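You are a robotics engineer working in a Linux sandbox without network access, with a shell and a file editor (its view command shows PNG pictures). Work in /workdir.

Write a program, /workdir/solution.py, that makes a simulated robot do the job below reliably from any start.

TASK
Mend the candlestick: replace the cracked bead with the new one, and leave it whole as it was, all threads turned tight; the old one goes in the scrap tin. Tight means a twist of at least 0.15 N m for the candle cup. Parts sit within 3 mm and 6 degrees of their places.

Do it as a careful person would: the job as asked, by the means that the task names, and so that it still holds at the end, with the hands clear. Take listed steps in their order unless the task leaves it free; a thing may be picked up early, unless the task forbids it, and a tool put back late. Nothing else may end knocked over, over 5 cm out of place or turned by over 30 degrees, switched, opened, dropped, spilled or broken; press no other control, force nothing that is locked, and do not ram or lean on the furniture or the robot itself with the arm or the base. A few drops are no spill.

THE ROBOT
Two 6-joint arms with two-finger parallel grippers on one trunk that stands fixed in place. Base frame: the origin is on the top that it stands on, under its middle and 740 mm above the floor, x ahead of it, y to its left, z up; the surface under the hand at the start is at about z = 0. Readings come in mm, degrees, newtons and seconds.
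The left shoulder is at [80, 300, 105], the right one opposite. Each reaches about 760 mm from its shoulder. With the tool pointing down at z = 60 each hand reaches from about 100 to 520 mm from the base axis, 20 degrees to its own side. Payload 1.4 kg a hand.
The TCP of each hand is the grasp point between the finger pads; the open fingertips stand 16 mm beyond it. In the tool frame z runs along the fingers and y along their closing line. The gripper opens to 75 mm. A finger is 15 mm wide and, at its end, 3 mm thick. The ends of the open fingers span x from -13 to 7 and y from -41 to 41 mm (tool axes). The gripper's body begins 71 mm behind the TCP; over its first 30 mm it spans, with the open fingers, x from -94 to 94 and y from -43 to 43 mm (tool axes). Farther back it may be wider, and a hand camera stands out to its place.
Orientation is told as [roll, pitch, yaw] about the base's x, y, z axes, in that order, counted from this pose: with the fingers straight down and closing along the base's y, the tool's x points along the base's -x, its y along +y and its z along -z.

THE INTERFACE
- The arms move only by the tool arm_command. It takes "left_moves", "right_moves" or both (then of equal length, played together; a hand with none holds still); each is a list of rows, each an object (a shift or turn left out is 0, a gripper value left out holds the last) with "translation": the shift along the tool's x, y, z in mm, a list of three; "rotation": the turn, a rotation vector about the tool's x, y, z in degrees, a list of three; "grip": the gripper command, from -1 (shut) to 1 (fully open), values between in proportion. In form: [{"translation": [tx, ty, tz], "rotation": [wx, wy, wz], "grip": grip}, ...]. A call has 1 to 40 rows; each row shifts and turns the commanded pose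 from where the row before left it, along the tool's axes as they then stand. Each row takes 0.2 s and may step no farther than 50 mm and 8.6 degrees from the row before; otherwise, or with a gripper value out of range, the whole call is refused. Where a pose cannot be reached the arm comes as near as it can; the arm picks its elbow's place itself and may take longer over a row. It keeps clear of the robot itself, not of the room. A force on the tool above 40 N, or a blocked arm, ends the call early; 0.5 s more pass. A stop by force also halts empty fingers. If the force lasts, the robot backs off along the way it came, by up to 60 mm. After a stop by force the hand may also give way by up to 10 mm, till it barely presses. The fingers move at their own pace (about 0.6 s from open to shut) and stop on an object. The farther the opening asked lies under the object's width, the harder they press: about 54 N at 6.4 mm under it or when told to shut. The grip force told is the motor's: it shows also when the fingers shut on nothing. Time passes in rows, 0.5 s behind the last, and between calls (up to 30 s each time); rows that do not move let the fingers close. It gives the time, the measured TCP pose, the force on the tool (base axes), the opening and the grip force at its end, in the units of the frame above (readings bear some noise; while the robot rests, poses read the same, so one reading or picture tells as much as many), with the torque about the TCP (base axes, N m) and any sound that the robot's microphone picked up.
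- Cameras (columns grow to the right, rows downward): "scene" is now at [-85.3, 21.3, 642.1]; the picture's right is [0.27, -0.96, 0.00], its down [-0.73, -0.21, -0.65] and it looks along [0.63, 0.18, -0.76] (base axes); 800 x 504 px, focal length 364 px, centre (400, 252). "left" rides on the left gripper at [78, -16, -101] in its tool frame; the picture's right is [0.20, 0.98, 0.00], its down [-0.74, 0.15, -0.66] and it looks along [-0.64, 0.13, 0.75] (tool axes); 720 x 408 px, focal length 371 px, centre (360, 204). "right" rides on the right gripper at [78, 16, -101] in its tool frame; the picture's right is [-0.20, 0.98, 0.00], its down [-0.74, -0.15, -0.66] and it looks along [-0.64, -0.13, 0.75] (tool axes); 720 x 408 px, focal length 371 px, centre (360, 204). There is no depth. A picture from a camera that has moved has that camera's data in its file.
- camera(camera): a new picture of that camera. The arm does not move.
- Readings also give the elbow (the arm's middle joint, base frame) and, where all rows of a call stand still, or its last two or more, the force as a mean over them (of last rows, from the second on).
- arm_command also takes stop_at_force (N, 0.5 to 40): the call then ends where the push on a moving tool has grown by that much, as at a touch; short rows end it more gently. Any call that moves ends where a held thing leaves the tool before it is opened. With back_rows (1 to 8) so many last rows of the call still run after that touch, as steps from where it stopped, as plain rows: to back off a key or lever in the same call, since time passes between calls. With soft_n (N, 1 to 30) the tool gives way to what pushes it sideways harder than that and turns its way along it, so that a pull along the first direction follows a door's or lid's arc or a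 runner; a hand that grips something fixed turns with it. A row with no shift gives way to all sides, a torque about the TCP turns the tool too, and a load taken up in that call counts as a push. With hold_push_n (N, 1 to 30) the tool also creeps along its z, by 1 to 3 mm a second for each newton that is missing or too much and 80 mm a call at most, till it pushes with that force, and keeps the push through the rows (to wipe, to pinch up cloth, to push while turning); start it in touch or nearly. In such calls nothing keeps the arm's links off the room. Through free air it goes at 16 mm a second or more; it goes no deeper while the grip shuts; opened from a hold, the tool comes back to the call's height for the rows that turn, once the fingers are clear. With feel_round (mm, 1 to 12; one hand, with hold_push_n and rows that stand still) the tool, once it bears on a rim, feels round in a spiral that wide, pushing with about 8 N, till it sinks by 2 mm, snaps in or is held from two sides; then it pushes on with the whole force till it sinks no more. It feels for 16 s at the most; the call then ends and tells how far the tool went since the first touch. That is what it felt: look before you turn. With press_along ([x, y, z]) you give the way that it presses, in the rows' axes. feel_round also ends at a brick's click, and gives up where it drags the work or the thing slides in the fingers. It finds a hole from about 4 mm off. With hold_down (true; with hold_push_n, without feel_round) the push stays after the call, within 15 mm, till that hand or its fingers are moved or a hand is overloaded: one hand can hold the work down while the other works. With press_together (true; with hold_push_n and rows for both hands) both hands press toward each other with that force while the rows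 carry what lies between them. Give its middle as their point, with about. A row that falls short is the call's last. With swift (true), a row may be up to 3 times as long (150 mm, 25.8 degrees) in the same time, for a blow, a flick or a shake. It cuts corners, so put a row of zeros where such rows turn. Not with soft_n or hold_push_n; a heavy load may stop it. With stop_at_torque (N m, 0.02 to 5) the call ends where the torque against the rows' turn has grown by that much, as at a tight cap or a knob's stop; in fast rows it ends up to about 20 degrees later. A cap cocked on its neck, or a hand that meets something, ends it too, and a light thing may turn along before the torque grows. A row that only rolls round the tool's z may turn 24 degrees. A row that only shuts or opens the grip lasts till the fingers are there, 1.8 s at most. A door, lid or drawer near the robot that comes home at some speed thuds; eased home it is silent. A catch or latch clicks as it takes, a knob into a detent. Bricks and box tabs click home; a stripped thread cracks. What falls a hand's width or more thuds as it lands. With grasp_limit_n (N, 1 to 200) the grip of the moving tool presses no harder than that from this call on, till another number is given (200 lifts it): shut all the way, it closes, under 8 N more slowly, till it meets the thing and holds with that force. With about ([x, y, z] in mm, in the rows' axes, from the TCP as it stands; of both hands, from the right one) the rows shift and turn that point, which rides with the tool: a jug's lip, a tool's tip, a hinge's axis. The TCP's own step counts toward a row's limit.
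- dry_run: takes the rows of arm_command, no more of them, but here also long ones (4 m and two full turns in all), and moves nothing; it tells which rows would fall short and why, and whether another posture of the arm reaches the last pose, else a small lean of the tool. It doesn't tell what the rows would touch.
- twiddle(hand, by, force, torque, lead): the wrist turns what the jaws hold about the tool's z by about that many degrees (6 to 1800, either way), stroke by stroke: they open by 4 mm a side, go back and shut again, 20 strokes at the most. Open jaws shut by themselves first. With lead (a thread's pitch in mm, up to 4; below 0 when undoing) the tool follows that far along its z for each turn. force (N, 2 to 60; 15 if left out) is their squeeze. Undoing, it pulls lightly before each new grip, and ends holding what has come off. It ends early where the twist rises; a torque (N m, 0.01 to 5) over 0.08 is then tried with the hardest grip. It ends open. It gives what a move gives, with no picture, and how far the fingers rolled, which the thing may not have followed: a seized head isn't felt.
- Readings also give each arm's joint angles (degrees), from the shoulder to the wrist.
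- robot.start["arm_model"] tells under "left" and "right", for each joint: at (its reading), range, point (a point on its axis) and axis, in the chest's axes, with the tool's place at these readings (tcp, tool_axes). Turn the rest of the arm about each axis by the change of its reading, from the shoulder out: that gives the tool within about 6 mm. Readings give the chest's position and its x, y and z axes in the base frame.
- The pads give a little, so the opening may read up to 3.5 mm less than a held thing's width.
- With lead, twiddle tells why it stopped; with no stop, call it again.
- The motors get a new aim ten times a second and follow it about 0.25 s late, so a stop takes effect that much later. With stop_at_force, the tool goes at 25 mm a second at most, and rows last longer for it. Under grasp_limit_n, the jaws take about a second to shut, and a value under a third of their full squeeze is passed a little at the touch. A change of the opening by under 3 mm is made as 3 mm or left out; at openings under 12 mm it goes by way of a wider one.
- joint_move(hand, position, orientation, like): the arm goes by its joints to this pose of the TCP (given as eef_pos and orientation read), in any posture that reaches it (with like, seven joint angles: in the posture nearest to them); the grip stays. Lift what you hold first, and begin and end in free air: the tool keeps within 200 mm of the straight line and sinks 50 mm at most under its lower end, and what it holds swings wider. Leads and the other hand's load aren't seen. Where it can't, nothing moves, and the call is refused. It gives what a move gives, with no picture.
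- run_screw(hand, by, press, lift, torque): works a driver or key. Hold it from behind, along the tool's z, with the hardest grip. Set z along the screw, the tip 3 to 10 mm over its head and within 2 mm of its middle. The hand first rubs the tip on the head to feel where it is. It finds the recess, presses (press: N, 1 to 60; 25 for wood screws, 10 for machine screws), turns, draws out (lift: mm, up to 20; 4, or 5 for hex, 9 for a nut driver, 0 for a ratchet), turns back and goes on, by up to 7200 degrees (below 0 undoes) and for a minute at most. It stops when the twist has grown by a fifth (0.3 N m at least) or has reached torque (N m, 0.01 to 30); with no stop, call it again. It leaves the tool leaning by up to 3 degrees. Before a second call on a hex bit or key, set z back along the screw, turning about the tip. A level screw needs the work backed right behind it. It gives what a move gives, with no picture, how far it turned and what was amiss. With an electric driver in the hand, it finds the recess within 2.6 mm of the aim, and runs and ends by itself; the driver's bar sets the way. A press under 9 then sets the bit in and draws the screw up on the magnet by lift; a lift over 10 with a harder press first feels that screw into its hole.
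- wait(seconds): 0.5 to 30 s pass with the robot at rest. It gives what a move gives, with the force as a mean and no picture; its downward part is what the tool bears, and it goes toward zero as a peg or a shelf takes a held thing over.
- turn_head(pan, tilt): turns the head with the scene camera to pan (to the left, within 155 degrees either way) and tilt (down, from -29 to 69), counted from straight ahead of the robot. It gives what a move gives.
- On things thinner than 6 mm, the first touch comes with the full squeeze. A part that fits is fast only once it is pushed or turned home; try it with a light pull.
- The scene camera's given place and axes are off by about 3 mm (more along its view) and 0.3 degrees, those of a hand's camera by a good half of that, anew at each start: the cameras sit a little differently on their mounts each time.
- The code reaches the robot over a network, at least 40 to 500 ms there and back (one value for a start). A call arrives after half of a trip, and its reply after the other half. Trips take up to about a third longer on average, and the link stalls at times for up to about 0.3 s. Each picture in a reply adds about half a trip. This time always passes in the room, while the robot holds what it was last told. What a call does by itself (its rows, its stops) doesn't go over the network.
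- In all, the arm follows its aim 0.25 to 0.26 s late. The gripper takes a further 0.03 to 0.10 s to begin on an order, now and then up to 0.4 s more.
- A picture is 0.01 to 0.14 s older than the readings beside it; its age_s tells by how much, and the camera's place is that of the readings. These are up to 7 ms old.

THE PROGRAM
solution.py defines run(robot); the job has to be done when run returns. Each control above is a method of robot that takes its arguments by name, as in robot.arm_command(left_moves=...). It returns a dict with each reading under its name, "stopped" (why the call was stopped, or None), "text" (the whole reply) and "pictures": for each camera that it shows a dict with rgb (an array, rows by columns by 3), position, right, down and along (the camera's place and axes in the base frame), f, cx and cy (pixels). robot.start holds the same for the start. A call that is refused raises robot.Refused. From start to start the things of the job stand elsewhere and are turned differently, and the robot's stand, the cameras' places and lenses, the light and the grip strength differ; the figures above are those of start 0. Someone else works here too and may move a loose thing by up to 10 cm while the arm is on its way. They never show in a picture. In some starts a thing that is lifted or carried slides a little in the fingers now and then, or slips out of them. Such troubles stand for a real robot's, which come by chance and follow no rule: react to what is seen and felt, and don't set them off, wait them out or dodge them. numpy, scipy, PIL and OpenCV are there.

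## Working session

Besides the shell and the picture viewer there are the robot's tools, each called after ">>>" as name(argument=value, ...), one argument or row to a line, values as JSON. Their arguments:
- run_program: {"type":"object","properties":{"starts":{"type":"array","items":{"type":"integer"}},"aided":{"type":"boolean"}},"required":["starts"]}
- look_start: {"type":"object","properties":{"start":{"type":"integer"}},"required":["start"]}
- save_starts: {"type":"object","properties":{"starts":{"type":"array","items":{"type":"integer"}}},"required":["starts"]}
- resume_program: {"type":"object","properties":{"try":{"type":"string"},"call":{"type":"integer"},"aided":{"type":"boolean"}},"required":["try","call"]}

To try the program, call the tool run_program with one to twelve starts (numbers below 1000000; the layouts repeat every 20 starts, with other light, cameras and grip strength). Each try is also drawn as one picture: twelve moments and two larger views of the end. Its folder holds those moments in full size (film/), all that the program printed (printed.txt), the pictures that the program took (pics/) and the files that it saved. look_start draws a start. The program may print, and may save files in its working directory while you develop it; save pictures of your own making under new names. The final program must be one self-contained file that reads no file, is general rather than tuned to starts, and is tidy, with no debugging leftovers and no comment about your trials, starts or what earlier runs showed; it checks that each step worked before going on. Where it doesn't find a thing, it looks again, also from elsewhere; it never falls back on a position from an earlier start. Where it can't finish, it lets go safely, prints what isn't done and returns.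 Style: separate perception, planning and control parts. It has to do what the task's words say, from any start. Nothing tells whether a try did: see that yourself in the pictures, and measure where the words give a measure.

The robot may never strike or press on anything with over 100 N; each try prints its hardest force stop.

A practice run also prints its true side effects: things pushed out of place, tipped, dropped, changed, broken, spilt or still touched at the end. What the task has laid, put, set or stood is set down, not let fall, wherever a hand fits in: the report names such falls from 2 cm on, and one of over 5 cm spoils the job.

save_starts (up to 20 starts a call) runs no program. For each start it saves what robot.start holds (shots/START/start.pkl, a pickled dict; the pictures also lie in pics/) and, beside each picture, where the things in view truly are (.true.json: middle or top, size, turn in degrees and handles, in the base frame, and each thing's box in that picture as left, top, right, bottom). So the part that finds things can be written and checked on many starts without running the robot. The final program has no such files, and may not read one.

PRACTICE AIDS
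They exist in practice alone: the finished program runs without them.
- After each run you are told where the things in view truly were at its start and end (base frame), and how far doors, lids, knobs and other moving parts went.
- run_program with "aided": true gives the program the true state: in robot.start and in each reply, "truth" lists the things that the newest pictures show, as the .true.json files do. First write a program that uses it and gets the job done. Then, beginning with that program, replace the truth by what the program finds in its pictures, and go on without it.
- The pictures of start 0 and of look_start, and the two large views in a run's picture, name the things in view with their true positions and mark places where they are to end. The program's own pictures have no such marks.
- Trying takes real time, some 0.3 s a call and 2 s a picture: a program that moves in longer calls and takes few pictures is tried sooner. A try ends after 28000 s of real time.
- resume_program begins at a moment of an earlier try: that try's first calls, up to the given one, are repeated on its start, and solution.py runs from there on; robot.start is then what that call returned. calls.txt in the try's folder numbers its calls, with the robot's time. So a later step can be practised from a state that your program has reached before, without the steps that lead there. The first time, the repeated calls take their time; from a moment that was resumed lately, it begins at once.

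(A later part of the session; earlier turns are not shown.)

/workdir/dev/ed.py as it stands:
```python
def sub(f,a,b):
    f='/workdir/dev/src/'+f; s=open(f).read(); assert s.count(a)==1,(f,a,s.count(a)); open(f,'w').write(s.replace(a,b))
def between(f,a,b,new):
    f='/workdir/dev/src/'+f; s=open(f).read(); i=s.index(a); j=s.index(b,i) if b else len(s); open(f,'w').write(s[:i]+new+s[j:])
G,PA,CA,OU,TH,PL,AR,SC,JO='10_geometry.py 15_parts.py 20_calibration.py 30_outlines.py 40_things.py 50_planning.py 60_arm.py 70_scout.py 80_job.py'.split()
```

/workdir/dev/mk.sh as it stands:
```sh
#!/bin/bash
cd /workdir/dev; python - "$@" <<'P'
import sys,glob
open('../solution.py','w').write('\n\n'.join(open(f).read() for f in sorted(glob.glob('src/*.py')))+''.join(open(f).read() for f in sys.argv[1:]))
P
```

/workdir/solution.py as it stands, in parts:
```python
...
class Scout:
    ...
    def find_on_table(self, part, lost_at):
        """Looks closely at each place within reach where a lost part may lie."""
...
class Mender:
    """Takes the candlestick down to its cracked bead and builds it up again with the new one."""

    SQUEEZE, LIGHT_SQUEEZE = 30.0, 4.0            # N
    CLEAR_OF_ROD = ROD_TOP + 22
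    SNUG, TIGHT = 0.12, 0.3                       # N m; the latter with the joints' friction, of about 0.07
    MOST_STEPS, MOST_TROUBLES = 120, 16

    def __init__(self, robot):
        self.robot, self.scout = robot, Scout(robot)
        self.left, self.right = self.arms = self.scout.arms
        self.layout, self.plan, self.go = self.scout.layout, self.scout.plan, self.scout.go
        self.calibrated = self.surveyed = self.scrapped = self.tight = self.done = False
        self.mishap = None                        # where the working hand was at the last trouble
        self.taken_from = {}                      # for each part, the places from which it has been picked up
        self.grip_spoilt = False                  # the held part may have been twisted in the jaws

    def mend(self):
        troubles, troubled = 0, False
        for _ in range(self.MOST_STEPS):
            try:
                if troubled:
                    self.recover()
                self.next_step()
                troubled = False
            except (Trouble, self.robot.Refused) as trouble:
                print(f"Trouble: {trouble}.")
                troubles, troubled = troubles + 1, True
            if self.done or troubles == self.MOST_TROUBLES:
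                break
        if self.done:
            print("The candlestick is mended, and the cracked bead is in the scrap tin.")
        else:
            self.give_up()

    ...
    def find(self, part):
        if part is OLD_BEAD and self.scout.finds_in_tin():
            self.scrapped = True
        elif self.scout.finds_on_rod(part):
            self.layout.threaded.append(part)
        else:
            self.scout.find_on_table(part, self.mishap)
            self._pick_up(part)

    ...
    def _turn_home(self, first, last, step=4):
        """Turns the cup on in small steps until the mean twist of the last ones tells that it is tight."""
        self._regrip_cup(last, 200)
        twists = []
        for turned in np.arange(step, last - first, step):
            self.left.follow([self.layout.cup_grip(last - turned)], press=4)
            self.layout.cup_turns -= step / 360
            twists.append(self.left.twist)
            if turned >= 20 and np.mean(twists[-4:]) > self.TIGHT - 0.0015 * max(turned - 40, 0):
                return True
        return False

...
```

```bash
cd /workdir/runs; grep -c 'was not found' */log.txt | grep -v ':0' | tail -20; cd ../dev; cat > /tmp/e.py <<'E'
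from ed import *
sub(JO, "    MOST_STEPS, MOST_TROUBLES = 120, 16\n", "    MOST_STEPS, MOST_TROUBLES, MOST_SEARCHES = 120, 16, 4\n")
sub(JO, """        self.taken_from = {}  """, """        self.searches = 0                         # for a lost part, since one was last found
        self.taken_from = {}  """)
sub(JO, "            if self.done or troubles == self.MOST_TROUBLES:\n", "            if self.done or troubles == self.MOST_TROUBLES or self.searches == self.MOST_SEARCHES:\n")
sub(JO, """            self.scout.find_on_table(part, self.mishap)
""", """            self.searches += 1
            self.scout.find_on_table(part, self.mishap)
            self.searches = 0
""")
sub(JO, """            if turned >= 20 and np.mean(twists[-4:]) > self.TIGHT - 0.0015 * max(turned - 40, 0):
""", """            strained = step * sum(twist > self.SNUG for twist in twists)
            if turned >= 20 and np.mean(twists[-4:]) > self.TIGHT - 0.0015 * max(strained - 40, 0):
""")
E
PYTHONPATH=. python /tmp/e.py; ./mk.sh; awk 'length>120{print FILENAME": "FNR": "length}' src/*.py; python -m pyflakes ../solution.py; cat src/10_geometry.py src/15_parts.py
```

```text
037_start24/log.txt:3
037_start30/log.txt:3
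040_start24/log.txt:1
040_start30/log.txt:3
042_start36/log.txt:7
043_start42/log.txt:14
045_start50/log.txt:6
047_start51/log.txt:4
047_start53/log.txt:1
052_start65/log.txt:3
060_start78/log.txt:14
import contextlib
import copy
import itertools
from dataclasses import dataclass, replace

import cv2
import numpy as np
from scipy import ndimage, sparse
from scipy.sparse.csgraph import dijkstra
from scipy.spatial.distance import cdist
from scipy.spatial.transform import Rotation

# ======================================================================================
# Geometry: poses are 4 x 4 matrices, lengths are in mm and angles in degrees.
# ======================================================================================

UP = np.array([0.0, 0.0, 1.0])
FINGERS_DOWN = np.diag([-1.0, 1.0, -1.0])


def rot(axis, angle):
    """Rotation matrix about the x (0), y (1) or z (2) axis."""
    c, s = np.cos(np.radians(angle)), np.sin(np.radians(angle))
    i, j = (axis + 1) % 3, (axis + 2) % 3
    matrix = np.eye(3)
    matrix[i, i], matrix[i, j], matrix[j, i], matrix[j, j] = c, -s, s, c
    return matrix


def from_rotvec(vector):
    return Rotation.from_rotvec(vector, degrees=True).as_matrix()


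def to_rotvec(matrix):
    return Rotation.from_matrix(matrix).as_rotvec(degrees=True)


def make_pose(position, axes=None):
    pose = np.eye(4)
    pose[:3, 3] = position
    if axes is not None:
        pose[:3, :3] = axes
    return pose


def inverse(pose):
    return make_pose(-pose[:3, :3].T @ pose[:3, 3], pose[:3, :3].T)


def apply(pose, points):
    return np.asarray(points, float) @ pose[:3, :3].T + pose[:3, 3]


def shifted(pose, shift):
    return make_pose(pose[:3, 3] + shift, pose[:3, :3])


def unit(vector):
    return vector / np.linalg.norm(vector, axis=-1, keepdims=True)


def heading_of(vector):
    return np.degrees(np.arctan2(vector[1], vector[0]))


def tilt_of(pose):
    """The angle of a pose's z axis from the vertical."""
    return np.degrees(np.arccos(np.clip(pose[2, 2], -1, 1)))


def ahead(heading):
    """Level unit vector with this heading."""
    return rot(2, heading)[:, 0]


def at_height(point, z):
    return np.array([point[0], point[1], z], float)


def apart(first, second):
    """Level distance between two points."""
    return np.hypot(first[0] - second[0], first[1] - second[1])


def crossing(points, directions):
    """The point nearest to all the lines that run through these points in these directions."""
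    across = np.eye(3) - unit(directions)[:, :, None] * unit(directions)[:, None]
    return np.linalg.solve(across.sum(axis=0), np.einsum("nij,nj->i", across, points))


def leaning(heading, lean):
    """Tool axes with level jaws, the fingers leaning from straight down toward the heading."""
    return rot(2, heading) @ rot(1, -lean) @ FINGERS_DOWN


def blend(first, last, step, turn):
    """Poses on the straight way from first (left out) to last, step mm and turn degrees apart."""
    shift = last[:3, 3] - first[:3, 3]
    vector = to_rotvec(last[:3, :3] @ first[:3, :3].T)
    count = int(np.ceil(max(np.linalg.norm(shift) / step, np.linalg.norm(vector) / turn, 1e-6)))
    return [make_pose(first[:3, 3] + shift * t, from_rotvec(vector * t) @ first[:3, :3])
            for t in np.arange(1, count + 1) / count]


def read_tool_pose(reply, side):
    turn = Rotation.from_euler("xyz", reply[side + "_orientation"], degrees=True).as_matrix()
    return make_pose(reply[side + "_eef_pos"], turn @ FINGERS_DOWN)


def read_camera_pose(picture):
    axes = np.array([picture["right"], picture["down"], picture["along"]]).T
    return make_pose(picture["position"], Rotation.from_matrix(axes).as_matrix())


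class Kinematics:
    """One arm's chain, with the errors that lie between its motor readings and the true hand."""

    SHOULDER_OFFSET, UPPER_ARM, FOREARM, FOREARM_BEND, WRIST = 20.0, 264.06, 252.24, 13.75, 73.9
    TCP_FROM_WRIST = np.array([44.0, 0.0, 166.3])
    LINK_WEIGHTS = np.array([14.4, 9.6, 4.6, 11.3])            # N: upper arm, forearm, wrist, hand
    SAG = np.array([0.0, 0.045, 0.05, 0.15, 0.65, 0.0])        # degrees for each N m on a joint

    def __init__(self, side, start):
        model = start["arm_model"][side]
        self.sign = 1.0 if side == "left" else -1.0
        self.base = at_height(model["point"][0], start["chest position"][2])
        self.limits = np.delete(np.array(model["range"], float), 2, axis=0)
        self.told_mount = inverse(read_tool_pose(start, side)) @ read_camera_pose(start["pictures"][side])
        self.mount = self.told_mount.copy()
        self.zero_errors = np.zeros(6)
        self.base_error = np.zeros(3)

    def chain(self, q):
        """The ideal tool pose at these joint angles, with each joint's axis and a point on it."""
        s = self.sign
        plane = rot(2, -s * q[0])
        shoulder = self.base + plane[:, 0] * self.SHOULDER_OFFSET
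        elbow = shoulder + (plane @ rot(1, q[1]))[:, 2] * self.UPPER_ARM
        hinge = elbow + (plane @ rot(1, q[1] + q[2] - self.FOREARM_BEND))[:, 2] * self.FOREARM
        link = plane @ rot(1, q[1] + q[2] + q[3])
        wrist = hinge + link[:, 2] * self.WRIST
        tool = link @ rot(0, -s * (q[4] - 90)) @ rot(2, -s * q[5])
        axes = np.array([-s * UP, plane[:, 1], plane[:, 1], plane[:, 1], -s * link[:, 0], -s * tool[:, 2]])
        points = np.array([self.base, shoulder, elbow, hinge, wrist, wrist])
        return make_pose(wrist + tool @ self.TCP_FROM_WRIST, tool), axes, points

    def solve(self, pose):
        """The ideal joint angles for a tool pose; the arm is stretched where it is too far."""
        x, y, z = pose[:3, 3] - pose[:3, :3] @ self.TCP_FROM_WRIST - self.base
        bearing = heading_of((x, y))
        tool = rot(2, -bearing) @ pose[:3, :3]
        swing = np.degrees(np.arcsin(np.clip(tool[1, 2], -1, 1)))
        pitch = (np.degrees(np.arctan2(tool[0, 2], tool[2, 2])) + 60) % 360 - 60
        out = np.hypot(x, y) - self.SHOULDER_OFFSET - self.WRIST * np.sin(np.radians(pitch))
        up = z - self.WRIST * np.cos(np.radians(pitch))
        a, b = self.UPPER_ARM, self.FOREARM
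        bend = np.arccos(np.clip((out ** 2 + up ** 2 - a ** 2 - b ** 2) / (2 * a * b), -1, 1))
        shoulder = np.degrees(np.arctan2(out, up) - np.arctan2(b * np.sin(bend), a + b * np.cos(bend)))
        elbow = np.degrees(bend) + self.FOREARM_BEND
        roll = heading_of(((rot(1, pitch) @ rot(0, -swing)).T @ tool)[:, 0])
        s = self.sign
        return np.array([-s * bearing, shoulder, elbow, pitch - shoulder - elbow, 90 + s * swing, -s * roll])

    def weight_torques(self, q):
        pose, axes, points = self.chain(q)
        centres = np.vstack([(points[1:4] + points[2:5]) / 2, points[4] + 60 * pose[:3, 2]])
        torques = np.zeros(6)
        for joint in range(1, 5):
            lever = self.LINK_WEIGHTS[joint - 1:] @ (centres[joint - 1:] - points[joint]) / 1000
            torques[joint] = axes[joint, 1] * lever[0] - axes[joint, 0] * lever[1]
        return torques

    def link_angles(self, motors):
        return motors + self.zero_errors + self.SAG * self.weight_torques(motors)

    def true_pose(self, motors):
        return shifted(self.chain(self.link_angles(motors))[0], self.base_error)

    def motors_for(self, true_pose):
        q = self.solve(shifted(true_pose, -self.base_error)) - self.zero_errors
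        return q - self.SAG * self.weight_torques(q)

    def motors_at(self, picture):
        return self.solve(read_camera_pose(picture) @ inverse(self.told_mount))

    def slack(self, true_pose):
        """Degrees that the tightest joint has left at this pose; below 0 it is out of reach."""
        q = self.solve(shifted(true_pose, -self.base_error))
        stretch, fold = q[2] - self.FOREARM_BEND - 15, 155 - q[2]
        q -= self.zero_errors
        return min((q - self.limits[:, 0]).min(), (self.limits[:, 1] - q).min(), stretch, fold)


# ======================================================================================
# The candlestick: each piece is a turned shape, given as (radius, height) from below.
# ======================================================================================


@dataclass(frozen=True, eq=False)
class Part:
    name: str
    flank: np.ndarray
    grip_height: float
    lean: float = 45.0            # of the fingers; a low part needs more, for the hand to clear the rod
    bore: float = 3.7             # radius of the opening in its top
    slide: float = 0.0            # the last bit of its way down the rod, which the hand does not carry it
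    rests: tuple = (0, 90)        # the tilts at which it may lie on the table
    tipping: float = 126.0        # the greatest tilt from which it does not fall on its head
    colour: str = "silver"

    @property
    def height(self):
        return self.flank[-1, 1]

    @property
    def radius(self):
        return self.flank[:, 0].max()

    @property
    def profile(self):
        return np.vstack([(3.7, 0), self.flank, (self.bore, self.height)])

    def middle(self, pose):
        return apply(pose, self.height / 2 * UP)

    def depth(self, tilt):
        """How far it reaches below its middle at this tilt."""
        sine, cosine = np.abs(np.sin(np.radians(tilt))), np.cos(np.radians(tilt))
        return np.max((self.flank - (0, self.height / 2)) @ (sine, -cosine))

    def may_be_left_at(self, tilt):
        """Whether it comes to rest gently from this tilt; it may tip over on to its side."""
        return np.abs(np.subtract(self.rests, tilt)).min() < 14 or 84 <= tilt <= self.tipping

    def posed(self, middle, tilt=0.0, heading=0.0):
        """Its pose with its middle here, and its top tilted toward the heading."""
        return make_pose(middle, rot(2, heading) @ rot(1, tilt)) @ make_pose(-self.height / 2 * UP)


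def bead_flank(radius, height, flat):
    angles = np.linspace(-1, 1, 9) * np.arccos(flat / radius)
    return np.c_[radius * np.cos(angles), height / 2 * (1 + np.sin(angles) / np.sin(angles[-1]))]


FOOT = np.array([(47, 0), (47, 4.5), (44, 7.5), (35, 13), (24, 18), (14, 22.5), (12, 25), (12, 33),
                 (13.5, 33.5), (13.5, 36)])
ROD_RADIUS, ROD_TOP = 3.0, 170.0
COLLAR_FLANK = np.array([(14, 0), (14, 12)])

BEAD_RESTS = (0, 40, 65, 90)
OLD_BEAD = Part("cracked bead", bead_flank(17.7, 28, 6), 16, lean=57, rests=BEAD_RESTS, colour="green")
NEW_BEAD = Part("new bead", OLD_BEAD.flank, 16, lean=49, slide=11, rests=BEAD_RESTS, colour="green")
LOWER_COLLAR = Part("lower collar", COLLAR_FLANK, 12)
BALUSTER = Part("baluster", np.array([(11.5, 0), (11.5, 3), (8, 6), (9.2, 12), (13, 22), (14.9, 29), (14.5, 34),
                                      (12.5, 38), (10, 40)]), 32, rests=(0, 84, 180))
UPPER_COLLAR = Part("upper collar", COLLAR_FLANK, 12)
RED_BEAD = Part("red bead", bead_flank(13, 20, 4.5), 13.5, rests=BEAD_RESTS, colour="red")
DRIP_PAN = Part("drip pan", np.array([(11, 0), (12, 3), (27, 7.5), (27, 13.5)]), 13, rests=(0, 25, 75, 165, 180),
                tipping=92)
CUP = Part("candle cup", np.array([(11, 0), (11.5, 3), (14.8, 7.5), (14.8, 32), (17, 35), (17, 37.5)]), 34,
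           bore=11.5, slide=4, rests=(0, 84, 180))
ROD = Part("rod", np.array([(ROD_RADIUS, 0), (ROD_RADIUS, ROD_TOP)]), ROD_TOP)
ABOVE_BEAD = [LOWER_COLLAR, BALUSTER, UPPER_COLLAR, RED_BEAD, DRIP_PAN]
AS_FOUND, MENDED = [OLD_BEAD, *ABOVE_BEAD, CUP], [NEW_BEAD, *ABOVE_BEAD, CUP]
THREAD_TURNS, THREAD_PITCH = 4, 1.0


def stack_height(parts):
    """Height above the table of the top of these parts, threaded on the foot in this order."""
    return FOOT[-1, 1] + sum(part.height for part in parts)


def upper_end(profile, height=128.0):
    first = np.argmax(profile[:, 1] > height)
    radius = np.interp(height, profile[first - 1:first + 1, 1], profile[first - 1:first + 1, 0])
    return np.vstack([(radius, height), profile[first:]])


def stack_profile(parts, cup_rise=0.0):
    pieces = [FOOT] + [part.flank + (0, stack_height(parts[:n]) + cup_rise * (part is CUP))
                       for n, part in enumerate(parts)]
    top = pieces[-1][-1, 1]
    rod = [(ROD_RADIUS, top), (ROD_RADIUS, ROD_TOP - 1.5), (ROD_RADIUS - 1.5, ROD_TOP), (0, ROD_TOP)]
    return np.vstack(pieces + [[(CUP.bore, top)] if CUP in parts else rod])


@dataclass(frozen=True, eq=False)
class Box:
    """The tin or the pad: its outer size, the height of its floor, and where it stands."""

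    size: tuple
    floor: float
    place: np.ndarray = (0, 0, 0)
    heading: float = 0.0

    @property
    def rim(self):
        """The ends of its four upper edges."""
        corners = np.array([(1, 1, 2), (-1, 1, 2), (-1, -1, 2), (1, -1, 2)]) * self.size / 2
        corners = self.place + corners @ rot(2, -self.heading)
        return np.stack([corners, np.roll(corners, 1, axis=0)], axis=1)

    def outside(self, points):
        """The level distance of each point from its sides; below 0 within them."""
        beyond = np.abs((points - self.place) @ rot(2, self.heading))[..., :2] - np.divide(self.size[:2], 2)
        return np.linalg.norm(np.maximum(beyond, 0), axis=-1) + np.minimum(beyond.max(axis=-1), 0)

    def gaps(self, points):
        outside, (to_floor, to_top) = self.outside(points), np.maximum(points[:, 2] - [[self.floor], [self.size[2]]], 0)
        return np.minimum(np.hypot(np.maximum(outside, 0), to_floor),
                          np.hypot(np.maximum(np.abs(outside + 2) - 2, 0), to_top))
TIN, PAD = Box((110, 90, 28), 4), Box((90, 90, 8), 8)
python3.13: No module named pyflakes
```

```bash
cd /workdir/dev; cat src/20_calibration.py src/30_outlines.py
```

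```text
# ======================================================================================
# Perception, part 1: pictures, and the calibration of the arms on the printed leaflet.
# ======================================================================================

# Only where the search for the leaflet begins.
LEAFLET_ABOUT = make_pose((555, 60, 130), rot(1, 30) @ np.array([[0, 0, 1], [-1, 0, 0], [0, -1, 0]]))


class View:
    """A picture together with the pose of the camera that took it."""

    def __init__(self, picture, pose=None):
        self.rgb = np.ascontiguousarray(picture["rgb"], np.uint8)
        self.pose = read_camera_pose(picture) if pose is None else pose
        self.focal = picture["f"]
        self.centre = np.array([picture["cx"], picture["cy"]]) - 0.5
        self.size = np.array(self.rgb.shape[1::-1])

    @property
    def origin(self):
        return self.pose[:3, 3]

    def project(self, points):
        local = apply(inverse(self.pose), points)
        return self.centre + self.focal * local[..., :2] / np.maximum(local[..., 2:], 1.0)

    def rays(self, pixels):
        flat = (np.asarray(pixels, float) - self.centre) / self.focal
        return np.concatenate([flat, np.ones_like(flat[..., :1])], axis=-1) @ self.pose[:3, :3].T

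    def on_level(self, pixels, z):
        rays = self.rays(pixels)
        return self.origin + rays * (z - self.origin[2]) / np.minimum(rays[..., 2:], -1e-3)

    def shows(self, pixels, margin=2):
        return np.all((pixels >= margin) & (pixels < self.size - margin), axis=-1)

    def painted_over(self, mask):
        """This view with the masked pixels filled in from round about."""
        view = copy.copy(self)
        view.rgb = cv2.inpaint(self.rgb, np.uint8(mask), 3, cv2.INPAINT_TELEA)
        return view

    def homography(self, plane):
        """From the x, y of a plane, given as a pose whose axes may be scaled, to pixels."""
        lens = np.array([[self.focal, 0, self.centre[0]], [0, self.focal, self.centre[1]], [0, 0, 1]])
        return lens @ (inverse(self.pose) @ plane)[:3][:, [0, 1, 3]]


def map_points(homography, points):
    mapped = np.c_[points, np.ones(len(points))] @ homography.T
    return mapped[:, :2] / mapped[:, 2:]


class Calibration:
    """Bundle adjustment of both arms' errors on the print of the leaflet, which is flat.

    The leaflet's pose has x to its right, y down its face and z into it.
    """

    SCALE = 1.4                                   # px for each mm of a straightened picture
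    PATCH, SEARCH = 12, 6
    PLAY = np.array([0.06, 0.03, 0.03, 0.04, 0.1, 0.05])
    ARM_PRIOR = np.array([3, 1, 1, 5, 5, 5] + [15, 15, 8] + [0.5] * 3 + [0.2] * 3, float)
    SCENE_PRIOR = np.array([3, 3, 3, 0.3, 0.3, 0.3])
    OPEN_FINGERTIPS = np.array([[5.5, -39, 14.7], [5.5, 39, 14.7]])

    def __init__(self, arms, scene_picture):
        self.arms = arms
        self.scene = View(scene_picture)
        self.told_scene = self.scene.pose.copy()
        self.shots = []
        self.play = np.zeros((0, 6))
        self.mounts = {side: arm.told_mount for side, arm in arms.items()}
        self.errors = {side: np.zeros(15) for side in arms}
        self.scene_error = np.zeros(6)
        self.leaflet = LEAFLET_ABOUT.copy()
        self.marks = np.zeros((0, 2))

    def add(self, side, motors, picture):
        self.shots.append((side, motors, View(picture)))
        self.play = np.vstack([self.play, np.zeros(6)])
        self._pose_views()

    def views(self):
        return [view for _, _, view in self.shots] + [self.scene]

    def locate_cameras(self):
        """Places each hand's camera by the fingertips, which stand still in all its pictures."""
        for side, arm in self.arms.items():
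            views = [view for shot_side, _, view in self.shots if shot_side == side]
            red = cv2.GaussianBlur(np.median([view.rgb[..., 0] for view in views], axis=0), (0, 0), 0.7)
            view = copy.copy(views[0])
            view.pose = arm.told_mount
            tips = [dark_tip(red, pixel) for pixel in view.project(self.OPEN_FINGERTIPS)]
            place = crossing(self.OPEN_FINGERTIPS, view.rays(tips))
            if np.linalg.norm(place - view.origin) < 8:
                self.mounts[side] = make_pose(place, view.pose[:3, :3])
        self._pose_views()

    def locate_leaflet(self):
        """A first fit, on features that the hands' pictures share with the scene picture."""
        half_size = np.array([520, 260])
        sift = cv2.SIFT_create(contrastThreshold=0.02)
        features = []
        for view in self.views():
            grey, usable, to_view = self._straighten(view, half_size, 1.0)
            keys, codes = sift.detectAndCompute(grey, usable)
            features.append((np.float32([key.pt for key in keys]), codes, to_view))
        places, codes, to_scene = features.pop()
        sightings = []
        for index, (own_places, own_codes, to_view) in enumerate(features):
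            if len(own_places) < 10 or len(places) < 10:
                continue
            pairs = np.array([(best.queryIdx, best.trainIdx) for best, second
                              in cv2.BFMatcher().knnMatch(codes, own_codes, 2)
                              if best.distance < 0.8 * second.distance])
            if len(pairs) < 12:
                continue
            _, agree = cv2.findHomography(places[pairs[:, 0]], own_places[pairs[:, 1]], cv2.RANSAC, 3.0)
            if agree is not None and agree.sum() >= 12:
                pairs = pairs[agree[:, 0] > 0]
                pixels = map_points(to_view, own_places[pairs[:, 1]])
                sightings += [(index, mark, *pixel) for mark, pixel in zip(pairs[:, 0], pixels)]
        if len({sighting[0] for sighting in sightings}) < 3:
            return False
        sightings = np.array(sightings)
        used, sightings[:, 1] = np.unique(sightings[:, 1].astype(int), return_inverse=True)
        in_scene = np.c_[np.full(len(used), len(self.shots)), np.arange(len(used)),
                         map_points(to_scene, places[used])]
        self.marks = places[used].astype(float) - half_size
        self._adjust(np.vstack([sightings, in_scene]), noise=0.7, rounds=14)
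        middle = np.percentile(self.marks, [3, 97], axis=0).mean(axis=0)
        self.leaflet = self.leaflet @ make_pose([*middle, 0])
        self.marks -= middle
        return True

    def refine(self):
        """A fine fit on patches of print; gives how many pictures of each hand agree with it."""
        half_size = np.array([230, 170])
        flats = [self._straighten(view, half_size, self.SCALE) for view in self.views()]
        details = [self._detail(grey) for grey, _, _ in flats]
        weights = np.array([usable for _, usable, _ in flats], np.float32)
        template = (np.array(details) * weights).sum(axis=0) / np.maximum(weights.sum(axis=0), 1)
        edge = self.PATCH + self.SEARCH
        inner = np.zeros(template.shape, np.uint8)
        inner[edge:-edge, edge:-edge] = weights.sum(axis=0)[edge:-edge, edge:-edge] >= 3
        corners = cv2.goodFeaturesToTrack(template, 180, 0.02, 14, mask=inner, blockSize=7)
        if corners is None:
            return {side: 0 for side in self.arms}
        corners = corners[:, 0].round().astype(int)
        sightings = []
        for index, ((_, usable, to_view), detail) in enumerate(zip(flats, details)):
            for mark, corner in enumerate(corners):
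                place = self._match_patch(template, detail, usable, corner)
                if place is not None:
                    sightings.append((index, mark, *map_points(to_view, place[None])[0]))
        sightings = np.array(sightings)
        self.marks = corners / self.SCALE - half_size
        misses = self._adjust(sightings, noise=0.2, rounds=6)
        counts = np.bincount(sightings[misses < 0.5, 0].astype(int), minlength=len(flats))
        return {side: sum(count >= 25 for count, shot in zip(counts, self.shots) if shot[0] == side)
                for side in self.arms}

    def scene_view(self, picture):
        """A scene picture, with the camera's place corrected as it was for the calibration."""
        return View(picture, read_camera_pose(picture) @ inverse(self.told_scene) @ self.scene.pose)

    def lower_world(self, height):
        """Shifts all that was calibrated, so that a level at this height comes to z = 0."""
        for errors in self.errors.values():
            errors[8] -= height
        self.scene_error[:3] -= height * self.told_scene[2, :3]
        self.leaflet = shifted(self.leaflet, -height * UP)
        self._pose_views()

    def _straighten(self, view, half_size, scale):
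        """The picture as seen square on the leaflet, where it is usable, and the way back."""
        plane = self.leaflet @ make_pose([*-half_size, 0], np.eye(3) / scale)
        to_view, size = view.homography(plane), tuple(int(n) for n in 2 * half_size * scale)
        grey = cv2.warpPerspective(cv2.cvtColor(view.rgb, cv2.COLOR_RGB2GRAY), to_view, size,
                                   flags=cv2.WARP_INVERSE_MAP | cv2.INTER_CUBIC)
        block = np.ones((int(11 * scale),) * 2, np.uint8)
        dark = cv2.GaussianBlur(grey, (0, 0), 2) < 0.35 * np.percentile(view.rgb, 90)
        hidden = cv2.dilate(cv2.morphologyEx(dark.astype(np.uint8), cv2.MORPH_OPEN, block), block)
        return grey, 1 - hidden, to_view

    @staticmethod
    def _detail(grey):
        grey = grey.astype(np.float32) + 5
        return cv2.GaussianBlur(grey, (0, 0), 0.8) / cv2.GaussianBlur(grey, (0, 0), 6)

    def _match_patch(self, template, detail, usable, corner):
        (x, y), r, w = corner, self.PATCH, self.PATCH + self.SEARCH
        window = np.s_[y - w:y + w + 1, x - w:x + w + 1]
        if not usable[window].all():
            return None
        score = cv2.matchTemplate(detail[window], template[y - r:y + r + 1, x - r:x + r + 1],
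                                  cv2.TM_CCOEFF_NORMED)
        row, column = np.unravel_index(score.argmax(), score.shape)
        if score[row, column] < 0.7 or not 0 < min(row, column) <= max(row, column) < 2 * self.SEARCH:
            return None
        fine = [peak_shift(*score[row, column - 1:column + 2]), peak_shift(*score[row - 1:row + 2, column])]
        return corner + np.array([column, row]) - self.SEARCH + fine

    def _pose_views(self):
        """Sets each camera by the present estimate.

        Gives for each view the unknowns that it hangs on, and the shift and turn they give it.
        """
        first = {side: 15 * n for n, side in enumerate(self.arms)}
        for side, arm in self.arms.items():
            errors = self.errors[side]
            arm.zero_errors, arm.base_error = errors[:6], errors[6:9]
            arm.mount = self.mounts[side] @ make_pose(errors[9:12], from_rotvec(errors[12:]))
        links = []
        for index, (side, motors, view) in enumerate(self.shots):
            arm = self.arms[side]
            tool, axes, points = arm.chain(arm.link_angles(motors) + self.play[index])
            view.pose = shifted(tool, arm.base_error) @ arm.mount
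            turns = np.radians(axes)
            joints = np.c_[np.cross(turns, view.origin - arm.base_error - points), turns].T
            effect = np.hstack([joints, np.eye(6, 3), own_motion(view.pose), joints])
            links.append((np.r_[first[side] + np.arange(15), 36 + 6 * index + np.arange(6)], effect))
        self.scene.pose = self.told_scene @ make_pose(self.scene_error[:3], from_rotvec(self.scene_error[3:]))
        return links + [(30 + np.arange(6), own_motion(self.scene.pose))]

    def _adjust(self, sightings, noise, rounds):
        """Gauss-Newton on rows of (view, mark, column, row); gives each row's miss in pixels."""
        priors = np.r_[self.ARM_PRIOR, self.ARM_PRIOR, self.SCENE_PRIOR, np.tile(self.PLAY, len(self.shots))]
        plane_at, marks_at = len(priors), len(priors) + 3
        stiffness = np.r_[priors ** -2.0, 1e-4, 1e-2, 1e-2, np.full(self.marks.size, 1e-4)]
        misses = np.zeros(len(sightings))
        for count in range(rounds):
            state = np.r_[np.concatenate(list(self.errors.values())), self.scene_error, self.play.ravel()]
            normal, slope = np.diag(stiffness), np.zeros(len(stiffness))
            slope[:plane_at] = state * stiffness[:plane_at]
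            trust = noise * max(2.0, 4.0 ** (rounds / 2 - count))
            for index, (view, (columns, effect)) in enumerate(zip(self.views(), self._pose_views())):
                rows = np.flatnonzero(sightings[:, 0] == index)
                marks = sightings[rows, 1].astype(int)
                flat = self.marks[marks]
                points = apply(self.leaflet, np.c_[flat, np.zeros(len(flat))])
                miss = view.project(points) - sightings[rows, 2:]
                misses[rows] = np.linalg.norm(miss, axis=1)
                by_point = pixel_slopes(view, points)
                by_camera = np.concatenate([-by_point, np.cross(by_point, (points - view.origin)[:, None])], 2)
                by_leaflet = by_point @ self.leaflet[:3, :3]
                lift = np.c_[np.ones(len(flat)), np.radians(flat[:, 1]), -np.radians(flat[:, 0])]
                values = np.concatenate([by_camera @ effect, by_leaflet[..., 2:] * lift[:, None],
                                         by_leaflet[..., :2]], axis=2)
                where = np.c_[np.tile(np.r_[columns, plane_at + np.arange(3)], (len(marks), 1)),
                              marks_at + 2 * marks, marks_at + 2 * marks + 1]
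                root = 1 / noise / np.sqrt(1 + (misses[rows] / trust) ** 2)
                jacobian = sparse.csr_matrix(
                    ((values * root[:, None, None]).ravel(), np.repeat(where, 2, axis=0).ravel(),
                     np.arange(2 * len(marks) + 1) * where.shape[1]), shape=(2 * len(marks), len(slope)))
                normal += (jacobian.T @ jacobian).toarray()
                slope += jacobian.T @ (miss * root[:, None]).ravel()
            step = -np.linalg.solve(normal, slope)
            state += step[:plane_at]
            self.errors = dict(zip(self.arms, state[:30].reshape(2, 15)))
            self.scene_error, self.play = state[30:36], state[36:].reshape(-1, 6)
            depth, *tilts = step[plane_at:marks_at]
            self.leaflet = self.leaflet @ make_pose([0, 0, depth], from_rotvec([*tilts, 0]))
            self.marks = self.marks + step[marks_at:].reshape(-1, 2)
        self._pose_views()
        return misses


def dark_tip(grey, near):
    """The topmost point of the dark wedge at this pixel."""
    x, y = near.round().astype(int) - 25
    window = cv2.resize(grey[y:y + 50, x:x + 50], None, fx=8, fy=8, interpolation=cv2.INTER_CUBIC)
    labels, _ = ndimage.label(window <= np.percentile(window, [3, 70]).mean())
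    rows, columns = np.nonzero(labels == np.bincount(labels[labels > 0]).argmax())
    return (np.array([columns[rows < rows.min() + 24].mean(), rows.min()]) + 0.5) / 8 - 0.5 + (x, y)


def own_motion(pose):
    """Shift (mm) and turn (radians) in the base's axes for unit steps along a pose's own axes."""
    motion = np.zeros((6, 6))
    motion[:3, :3], motion[3:, 3:] = pose[:3, :3], np.radians(pose[:3, :3])
    return motion


def pixel_slopes(view, points):
    """How each point's pixel moves as the point moves: one 2 x 3 matrix a point."""
    local = apply(inverse(view.pose), points)
    slopes = np.zeros((len(local), 2, 3))
    slopes[:, 0, 0] = slopes[:, 1, 1] = 1
    slopes[:, :, 2] = -local[:, :2] / local[:, 2:]
    return view.focal / local[:, 2, None, None] * slopes @ view.pose[:3, :3].T


def peak_shift(before, top, after):
    """Where the parabola through three evenly spaced values peaks, counted from the middle one."""
    return 0.5 * (before - after) / np.minimum(before - 2 * top + after, -1e-9)


# ======================================================================================
# Perception, part 2: fitting the outline of a turned shape to the edges in pictures.
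# ======================================================================================


def outline(profile, eye, spacing=1.5):
    """The edges that an eye sees of a turned shape: points and directions, in the shape's frame."""
    profile = profile[np.r_[True, np.linalg.norm(np.diff(profile, axis=0), axis=1) > 1e-6]]
    steps = np.diff(profile, axis=0)
    normals = unit(steps)[:, ::-1] * (1, -1)
    distance, bearing = np.hypot(eye[0], eye[1]), np.arctan2(eye[1], eye[0])
    # A band between two corners faces the eye where  across * cos(angle from the eye) > rise.
    across = normals[:, 0] * distance
    rise = normals[:, 0] * profile[:-1, 0] + normals[:, 1] * (profile[:-1, 1] - eye[2])
    rows = []                                     # radius, height, angle, and the edge's direction
    for n, (radius, height) in enumerate(profile):
        angles = np.linspace(-np.pi, np.pi, int(2 * np.pi * radius / spacing), endpoint=False)
        bands = slice(max(n - 1, 0), n + 1)
        facing = across[bands, None] * np.cos(angles) > rise[bands, None]
        sharp = len(facing) == 1 or normals[n - 1] @ normals[n] < 0.72
        rows += [(radius, height, angle, 0, 1, 0) for angle in angles[facing.any(0) & (sharp | ~facing.all(0))]]
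    for n in np.flatnonzero(np.abs(rise) < across):
        count = max(1, round(np.linalg.norm(steps[n]) / spacing))
        rows += [(*(profile[n] + steps[n] * (k + 0.5) / count), side * np.arccos(rise[n] / across[n]),
                  steps[n, 0], 0, steps[n, 1]) for k in range(count) for side in (-1, 1)]
    radius, height, angle, outward, around, upward = np.array(rows).T
    c, s = np.cos(angle + bearing), np.sin(angle + bearing)
    points = np.c_[radius * c, radius * s, height]
    directions = unit(np.c_[outward * c - around * s, outward * s + around * c, upward])
    way = points[:, None] + unit(eye - points)[:, None] * np.geomspace(1.5, 120, 36)[:, None]
    reach = np.interp(way[..., 2], profile[:, 1] + 1e-6 * np.arange(len(profile)), profile[:, 0], 0, 0)
    seen = np.all(np.hypot(way[..., 0], way[..., 1]) > reach - 0.4, axis=1)
    return points[seen], directions[seen]


class Edges:
    """The colour edges of one view, at several sharpnesses.

    Nothing can be seen in the hidden pixels; those that are taken show something else than what is sought.
    """

    def __init__(self, view, hidden, taken=False):
        self.view, self.hidden, self.taken = view, hidden, taken
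        self.tensors = {}

    def without(self, taken):
        return Edges(self.view, self.hidden, taken)

    def _tensor(self, blur):
        """For each pixel xx, xy and yy of the colour's slope, scaled to about 1 on the crest of an edge."""
        if blur not in self.tensors:
            colour = cv2.GaussianBlur(self.view.rgb.astype(np.float32), (0, 0), blur)
            grey = colour.mean(axis=2, keepdims=True)
            x, y = (cv2.Sobel(colour - 0.6 * grey, cv2.CV_32F, n, 1 - n, ksize=1) * np.hypot(blur, 1.0)
                    / (grey + 0.25 * grey.mean()) for n in (1, 0))
            tensor = np.dstack([(x * x).sum(2), (x * y).sum(2), (y * y).sum(2)])
            strength = tensor[..., 0] + tensor[..., 2]
            strength = (strength + cv2.dilate(strength, np.ones((2 * round(blur) + 1,) * 2))) / 2
            tensor /= (strength + 0.05 * np.sqrt(strength) + 0.03 ** 2)[..., None]
            tensor[self.hidden | self.taken] = 0
            self.tensors[blur] = tensor
        return self.tensors[blur]

    def sees(self, points):
        pixels = np.float32(self.view.project(points))[None]
        return cv2.remap(np.uint8(~self.hidden), pixels, None, cv2.INTER_NEAREST)[0] > 0

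    def support(self, points, directions, shifts, blur):
        """For each shift of the edge points, how well each lies on an edge that runs its way."""
        along = unit(np.einsum("nij,nj->ni", pixel_slopes(self.view, points), directions)).astype(np.float32)
        local = (np.float32(apply(inverse(self.view.pose), points).T)
                 + np.float32(shifts @ self.view.pose[:3, :3])[..., None])
        flat = self.view.focal * local[:, :2] / np.maximum(local[:, 2:], 1)
        columns, rows = (np.float32(flat[:, n] + self.view.centre[n]) for n in (0, 1))
        xx, xy, yy = np.moveaxis(cv2.remap(self._tensor(blur), columns, rows, cv2.INTER_LINEAR), 2, 0)
        lengthwise = xx * along[:, 0] ** 2 + 2 * xy * along[:, 0] * along[:, 1] + yy * along[:, 1] ** 2
        return xx + yy - 2 * lengthwise


def outline_support(profile, pose, edges, shifts, blur_mm):
    """Mean support of what the views see of a shape's outline, for each of its shifts."""
    total, count = np.zeros(len(shifts)), 0
    for view_edges in edges:
        eye = apply(inverse(pose), view_edges.view.origin)
        points, directions = outline(profile, eye, max(1.2, blur_mm))
        pixels = blur_mm * view_edges.view.focal / np.linalg.norm(eye)
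        blur = 0.8 * 1.6 ** np.clip(round(np.log(pixels / 0.8) / np.log(1.6)), 0, 4)
        total += view_edges.support(apply(pose, points), directions @ pose[:3, :3].T, shifts, blur).sum(axis=1)
        count += len(points) * max(view_edges.sees(apply(pose, points)).mean(), 0.3)
    return total / count


def fit_outline(profile, pose, edges, reach, axes=None, finest=0.2, trust=0.0):
    """The pose of a shape that fits the views best, and how well (0 to 1).

    It is sought within reach (mm along the given axes, or else its own). A fit that lies more than
    a few millimetres from the given pose has to be better by the share trust.
    """
    spans, axes = np.array(reach, float), pose[:3, :3] if axes is None else axes
    step, best = max(0.5, 2 * finest), np.zeros(3)
    while np.prod(2 * (spans // step) + 1) > 4000:
        step *= 1.15
    ranges = [np.arange(-(span // step), span // step + 1) * step for span in spans]
    while True:
        offsets = np.array(list(itertools.product(*ranges)))
        scores = outline_support(profile, pose, edges, offsets @ axes.T, 0.7 * step)
        nearness = np.exp(-np.sum((best + offsets) ** 2, axis=1) / 50)
        winner = np.argmax(scores * (1 + trust * nearness))
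        pose, best = shifted(pose, axes @ offsets[winner]), best + offsets[winner]
        if step <= finest:
            return pose, scores[winner]
        step /= 2
        ranges = [[k * step for k in range(-3, 4) if abs(at + k * step) <= span] for at, span in zip(best, spans)]


def sight(profile, pose, edges, reach):
    """Like fit_outline in one view: reach is across it, along it and up."""
    return fit_outline(profile, pose, [edges], reach, rot(2, heading_of(pose[:3, 3] - edges.view.origin) - 90))


def fit_box(box, near, edges, reach=15):
    """The box set near this place, and turned, so that its rim lies on the edges in the view."""
    corners, sides = box.rim[:, 0], box.rim[:, 1] - box.rim[:, 0]
    rim = np.vstack([corners + sides * share for share in np.linspace(0.1, 0.9, 15)])
    steps = np.arange(-reach, reach + 1, 1.5)
    places = at_height(near, 0) + np.array(list(itertools.product(steps, steps, [0])))
    headings = np.arange(0, 180, 3)
    scores = np.array([edges.support(rim @ turn, np.tile(unit(sides), (15, 1)) @ turn, places, 0.8).mean(axis=1)
                       for turn in (rot(2, -heading) for heading in headings)])
    heading, place = np.unravel_index(scores.argmax(), scores.shape)
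    return replace(box, place=places[place], heading=headings[heading])
```

```bash
cd /workdir/dev; cat src/40_things.py
```

```text
# ======================================================================================
# Perception, part 3: finding things on the table.
# ======================================================================================

LEAFLET_HALF_SIZE = np.array([235.0, 170.0])
WORK_AREA = [np.array([x, y, 0.0]) for x in range(110, 480, 90) for y in range(-160, 320, 90)]


def covered_by(view, spheres):
    """Mask of the pixels that these spheres (rows of x, y, z, radius) cover."""
    mask = np.zeros(view.rgb.shape[:2], np.uint8)
    depths = apply(inverse(view.pose), spheres[:, :3])[:, 2]
    for pixel, depth, radius in zip(view.project(spheres[:, :3]), depths, spheres[:, 3]):
        if depth > radius + 45:
            cv2.circle(mask, tuple(int(n) for n in pixel), int(1.2 * view.focal * radius / depth), 1, -1)
    return mask > 0


def finger_mask(view):
    """Mask of what is as dark as the fingers, with its edges."""
    level = cv2.GaussianBlur(view.rgb.max(axis=2), (0, 0), 0.8)
    dark = np.uint8(level < 0.3 * np.percentile(level, 80))
    return cv2.dilate(cv2.morphologyEx(dark, cv2.MORPH_OPEN, np.ones((5, 5))), np.ones((7, 7))) > 0


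def silhouettes(view, poses):
    """Mask of the parts that have these poses, with their edges."""
    mask = np.zeros(view.rgb.shape[:2], np.uint8)
    for part, pose in poses.items():
        rings = [radius * ahead(angle) + z * UP for radius, z in part.flank for angle in range(0, 360, 20)]
        points = apply(pose, rings)
        if apply(inverse(view.pose), points)[:, 2].min() > 30:
            cv2.fillConvexPoly(mask, cv2.convexHull(np.int32(view.project(points))), 1)
    return cv2.dilate(mask, np.ones((7, 7))) > 0


def search_outline(profile, edges, places, reach):
    """The best fit of an upright shape within reach (mm) of any of these places."""
    fits = [fit_outline(profile, make_pose(place), edges, (reach, reach, 0), finest=1.5) for place in places]
    return max(fits, key=lambda fit: fit[1])


def find_rod(profile, stick, edges):
    """The candlestick's place where the sights of two level views to its upper end cross.

    Its height is that which the second view gives it.
    """
    eyes, level = np.array([one.view.origin for one in edges]) * (1, 1, 0), stick[2]
    for reach in (15, 4):
        fits = [sight(upper_end(profile), make_pose(at_height(stick, level)), one, (reach, 0, 4.5)) for one in edges]
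        places = np.array([pose[:3, 3] for pose, _ in fits])
        stick = at_height(crossing(eyes, places * (1, 1, 0) - eyes), places[1, 2])
    return stick, min(score for _, score in fits)


def find_in_jaws(part, pose, own_view, side_view, reach):
    """The pose of a held part by a view from the side, and by the hand's own view for its place across."""
    own, side = (Edges(view, finger_mask(view)) for view in (own_view, side_view))
    pose, score = fit_outline(part.profile, pose, [side], (reach, 0, 9), trust=0.5)
    own_pose, own_score = sight(part.profile, pose, own, (3, 10, 3))
    places = np.array([own_pose[:3, 3], pose[:3, 3]]) * (1, 1, 0)
    eyes = np.array([own_view.origin, side_view.origin]) * (1, 1, 0)
    return shifted(pose, 0.6 * (crossing(eyes, places - eyes) - places[1])), (score + own_score) / 2


def find_lying(part, middle, edges, floor):
    """The pose of a part near this place, whichever way it lies.

    Each view is fitted by itself; the place is where their lines of sight cross. With one view, the part is
    taken to lie on the given level.
    """
    def fit(attitude, reach, finest):
        guess = middle
        if len(edges) == 1:
            guess = edges[0].view.on_level(edges[0].view.project(middle), floor + part.depth(attitude[0]))
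        poses, scores = zip(*(fit_outline(part.profile, part.posed(guess, *attitude), [one], (reach, reach, 0),
                                          one.view.pose[:3, :3], finest) for one in edges))
        merit = np.mean(scores) * (1 + 0.1 * (attitude[0] == 0))
        merit += np.mean([0.2 * bore_darkness(part, pose, one.view) + 0.5 * closure(part, pose, one)
                          for pose, one in zip(poses, edges)])
        middles = np.array([part.middle(pose) for pose in poses])
        return merit, crossing(eyes, middles - eyes) if len(edges) > 1 else middles[0], attitude

    eyes = np.array([one.view.origin for one in edges])
    resting = [(tilt, heading) for tilt in part.rests for heading in (range(0, 360, 20) if tilt % 180 else [0])]
    for reach, finest in ((18, 1), (7, 0.5)):
        fits = sorted((fit(attitude, reach, finest) for attitude in resting), key=lambda one: -one[0])
        _, middle, attitude = fits[0]
        resting = [(0, 0)] + [one[2] for one in fits[:10]]
    for step in (15, 15, 10, 10, 5) if attitude[0] % 180 else ():
        near = itertools.product(*(angle + np.array([-step, 0, step]) for angle in attitude))
        _, middle, attitude = max((fit(one, 6, 0.5) for one in near), key=lambda one: one[0])
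    return part.posed(middle, *attitude)


def closure(part, pose, edges):
    """The support of the weaker half of a part's outline in a view; a chance fit has it on one side only."""
    points, directions = outline(part.profile, apply(inverse(pose), edges.view.origin), 1.2)
    points, directions = apply(pose, points), directions @ pose[:3, :3].T
    support, seen = edges.support(points, directions, np.zeros((1, 3)), 0.8)[0], edges.sees(points)
    pixels = edges.view.project(points)
    sectors = np.degrees(np.arctan2(*(pixels - pixels.mean(axis=0)).T)) // 60
    means = [support[seen & (sectors == n)].mean() for n in range(-3, 3) if np.sum(seen & (sectors == n)) > 3]
    return np.mean(sorted(means + [0] * (5 - len(means)))[:3])


def likeness(part, pose, edges, floor):
    """How surely (0 to 1) the views show this part lying in this pose on a floor of this height."""
    bodies = [silhouettes(one.view, {part: pose}) & ~one.hidden for one in edges]
    share = np.mean([np.sum(colour_mask(one.view, part.colour)[body]) / (body.sum() + 1)
                     for one, body in zip(edges, bodies)])
    hovering = part.middle(pose)[2] - floor - part.depth(tilt_of(pose))
    if share < (0.1 if part.colour == "silver" else 0.3) or abs(hovering) > 16:
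        return 0.0
    closures, supports = [], []
    for one in edges:
        own, support = fit_outline(part.profile, pose, [one], (3, 3, 0), one.view.pose[:3, :3], 0.5)
        closures.append(closure(part, own, one))
        supports.append(support + 0.15 * bore_darkness(part, own, one.view))
    return (min(closures) + np.mean(supports)) * (0.4 if len(edges) == 1 else 0.5)


def bore_darkness(part, pose, view):
    """How much darker than its surroundings (0 to 1) the view is where it should look into the bore."""
    facing = unit(view.origin - pose[:3, 3]) @ pose[:3, 2]
    ring = [radius * ahead(angle) for radius in (1, 7) for angle in range(0, 360, 45)]
    pixels = np.float32(view.project(apply(pose, ring + part.height * (facing > 0) * UP)))
    inner, outer = cv2.remap(view.rgb, pixels.reshape(2, 8, 2), None, cv2.INTER_LINEAR).max(axis=2).mean(axis=1)
    return np.clip(1 - (inner + 1) / (outer + 1), 0, 1) * (abs(facing) > 0.2)


def bare_rod_support(edges, seat, length):
    """How well the view shows both edges of the bare rod, over this length above a place on it."""
    sideways = ahead(heading_of(seat - edges.view.origin) + 90)
    axis = seat + np.arange(2, length - 1.5, 0.5)[:, None] * UP
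    shifts = np.arange(-2, 2.1, 0.25)[:, None] * sideways
    supports = [edges.support(axis + side * ROD_RADIUS * sideways, np.tile(UP, (len(axis), 1)), shifts, 0.8)
                for side in (-0.95, 0.95)]
    return np.mean(supports, axis=2).min(axis=0).max()


def sits_on_rod(part, seat, edges):
    """Whether the views show this part at this place, rather than bare rod (which the cup's flutes mimic)."""
    _, support = fit_outline(part.profile, make_pose(seat), edges, (1, 1, 3), finest=0.5)
    if part is not CUP:
        support -= np.mean([bare_rod_support(one, seat, part.height) for one in edges])
    return support > 0.15


def tints(view):
    """For each pixel the logarithms of its brightness, of red over blue, and of green over the two."""
    colour = np.log(cv2.GaussianBlur(view.rgb, (0, 0), 1.5) + 4.0)
    return colour.mean(axis=2), colour[..., 0] - colour[..., 2], colour[..., 1] - colour[..., ::2].mean(axis=2)


def colour_mask(view, colour):
    if colour == "silver":
        level, warmth, greenness = tints(view)
        wood = warmth >= min(0.3, warmth.max())
        return ((level > np.median(level[wood & (level >= min(3.7, level[wood].max()))]) - 0.9)
                & (warmth < 0.55 * np.median(warmth[wood])) & (greenness < 0.15))
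    red, green, blue = np.moveaxis(cv2.GaussianBlur(view.rgb, (0, 0), 1).astype(np.float32), 2, 0)
    mask = red > 2.2 * green + 8 if colour == "red" else green > 1.15 * np.maximum(red, blue) + 6
    return cv2.morphologyEx(mask.astype(np.uint8), cv2.MORPH_CLOSE, np.ones((5, 5), np.uint8))


def shows_tin(edges, place):
    """Whether the red of the tin reaches all round this place, as far as that can be seen."""
    rows, columns = np.nonzero(colour_mask(edges.view, "red"))
    pixels = np.c_[columns, rows]
    pixels = pixels[np.linalg.norm((edges.view.on_level(pixels, 15) - place)[:, :2], axis=1) < 95]
    ring = np.array([at_height(place + 32 * ahead(angle), z) for angle in range(0, 360, 15) for z in (4, 28)])
    seen = edges.view.project(ring[edges.sees(ring)])
    if len(pixels) < 1000 or len(seen) < 10:
        return False
    hull = cv2.convexHull(np.float32(pixels))
    return np.mean([cv2.pointPolygonTest(hull, pixel, False) > 0 for pixel in seen]) > 0.9


def coloured_blobs(view, colour, height, leaflet):
    """Places and areas (square mm) of the red or green patches, taken to lie at this height."""
    blobs = []
    for contour in cv2.findContours(colour_mask(view, colour), cv2.RETR_EXTERNAL, cv2.CHAIN_APPROX_SIMPLE)[0]:
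        pixels = cv2.convexHull(contour)[:, 0]
        moments = cv2.moments(np.float32(view.on_level(pixels, height)[:, :2]))
        if moments["m00"] > 100 and view.shows(pixels).all():
            place = np.array([moments["m10"], moments["m01"], 0]) / moments["m00"] + height * UP
            if np.linalg.norm(place) < 800 and not behind_leaflet(view.origin, place, leaflet):
                blobs.append((at_height(place, 0), moments["m00"]))
    return sorted(blobs, key=lambda blob: -blob[1])


def behind_leaflet(eye, point, leaflet):
    first, last = apply(inverse(leaflet), [eye, point])
    if not first[2] < 0 < last[2]:
        return False
    return np.all(np.abs(first + (last - first) * first[2] / (first[2] - last[2]))[:2] < LEAFLET_HALF_SIZE)


def find_tin(edges, leaflet):
    """The tin, if the view shows all of it."""
    for place, area in coloured_blobs(edges.view, "red", 15, leaflet):
        round_it = np.array([place + 70 * ahead(angle) for angle in range(0, 360, 20)])
        if 7500 < area < 16000 and edges.sees(round_it).all():
            return fit_box(TIN, place, edges)
    return None


def find_green_beads(view, leaflet, least_area=350):
    """Places of the green beads; the cracked one shows less green than the new one does."""
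    return [place for place, area in coloured_blobs(view, "green", 18, leaflet) if least_area < area < 4000]


def wood_mask(view):
    """Mask of what has the colour that most of the table before the robot has."""
    _, warmth, greenness = tints(view)
    places = view.on_level(np.indices(view.size).T, 0)
    middle = np.linalg.norm(places - (200, 0, 0), axis=2) < 200
    return ((np.abs(warmth - np.median(warmth[middle]) - 0.1) < 0.32)
            & (np.abs(greenness - np.median(greenness[middle])) < 0.1))


def changed_places(before, after, boxes):
    """Where something small lies that an earlier view from the same pose lacks, on the wood or the boxes."""
    first, last = (np.log(cv2.GaussianBlur(np.float32(one.view.rgb), (0, 0), 1) + 12) for one in (before, after))
    change = np.uint8(np.clip(128 + 200 * (last - first), 0, 255))
    change = cv2.absdiff(change, cv2.medianBlur(change, 35)).max(axis=2) / 200
    places = after.view.on_level(np.indices(after.view.size).T, 12)
    ground = ndimage.binary_erosion(wood_mask(before.view), iterations=3)
    ground |= np.min([box.outside(places) for box in boxes], axis=0) < 25
    boldness = cv2.GaussianBlur(np.maximum(change - 0.05, 0) * (ground & ~before.hidden & ~after.taken), (0, 0), 4)
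    peaks = (boldness == cv2.dilate(boldness, np.ones((15, 15)))) & (boldness > 0.008)
    return list(places[peaks][np.argsort(-boldness[peaks])])


class Tabletop:
    """Where the bare wood of the table has been seen."""

    CELL, CORNER, CELLS = 5.0, np.array([-100.0, -700.0]), (160, 280)

    def __init__(self):
        self.bare = np.zeros(self.CELLS, bool)
        self.points = np.dstack([*(np.indices(self.CELLS) * self.CELL + self.CORNER[:, None, None]),
                                 np.zeros(self.CELLS)])

    def add(self, view):
        self.bare |= cv2.remap(np.uint8(wood_mask(view)), np.float32(view.project(self.points)), None,
                               cv2.INTER_NEAREST) > 0

    def left_edge(self):
        """How far to the left the table has been seen to reach; there it meets the wall."""
        strip = (self.points[:, 0, 0] > 380) & (self.points[:, 0, 0] < 600)
        return max(self.points[0, self.bare[strip].mean(axis=0) > 0.5, 1], default=0)

    def are_bare(self, places, radius):
        """For each place, whether the wood has been seen all round it."""
        disc = cv2.getStructuringElement(cv2.MORPH_ELLIPSE, (2 * round(radius / self.CELL) + 1,) * 2)
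        share = cv2.filter2D(np.float32(self.bare), -1, disc / disc.sum(), borderType=cv2.BORDER_CONSTANT)
        return ndimage.map_coordinates(share, ((places[:, :2] - self.CORNER) / self.CELL).T, order=0) > 0.96
```

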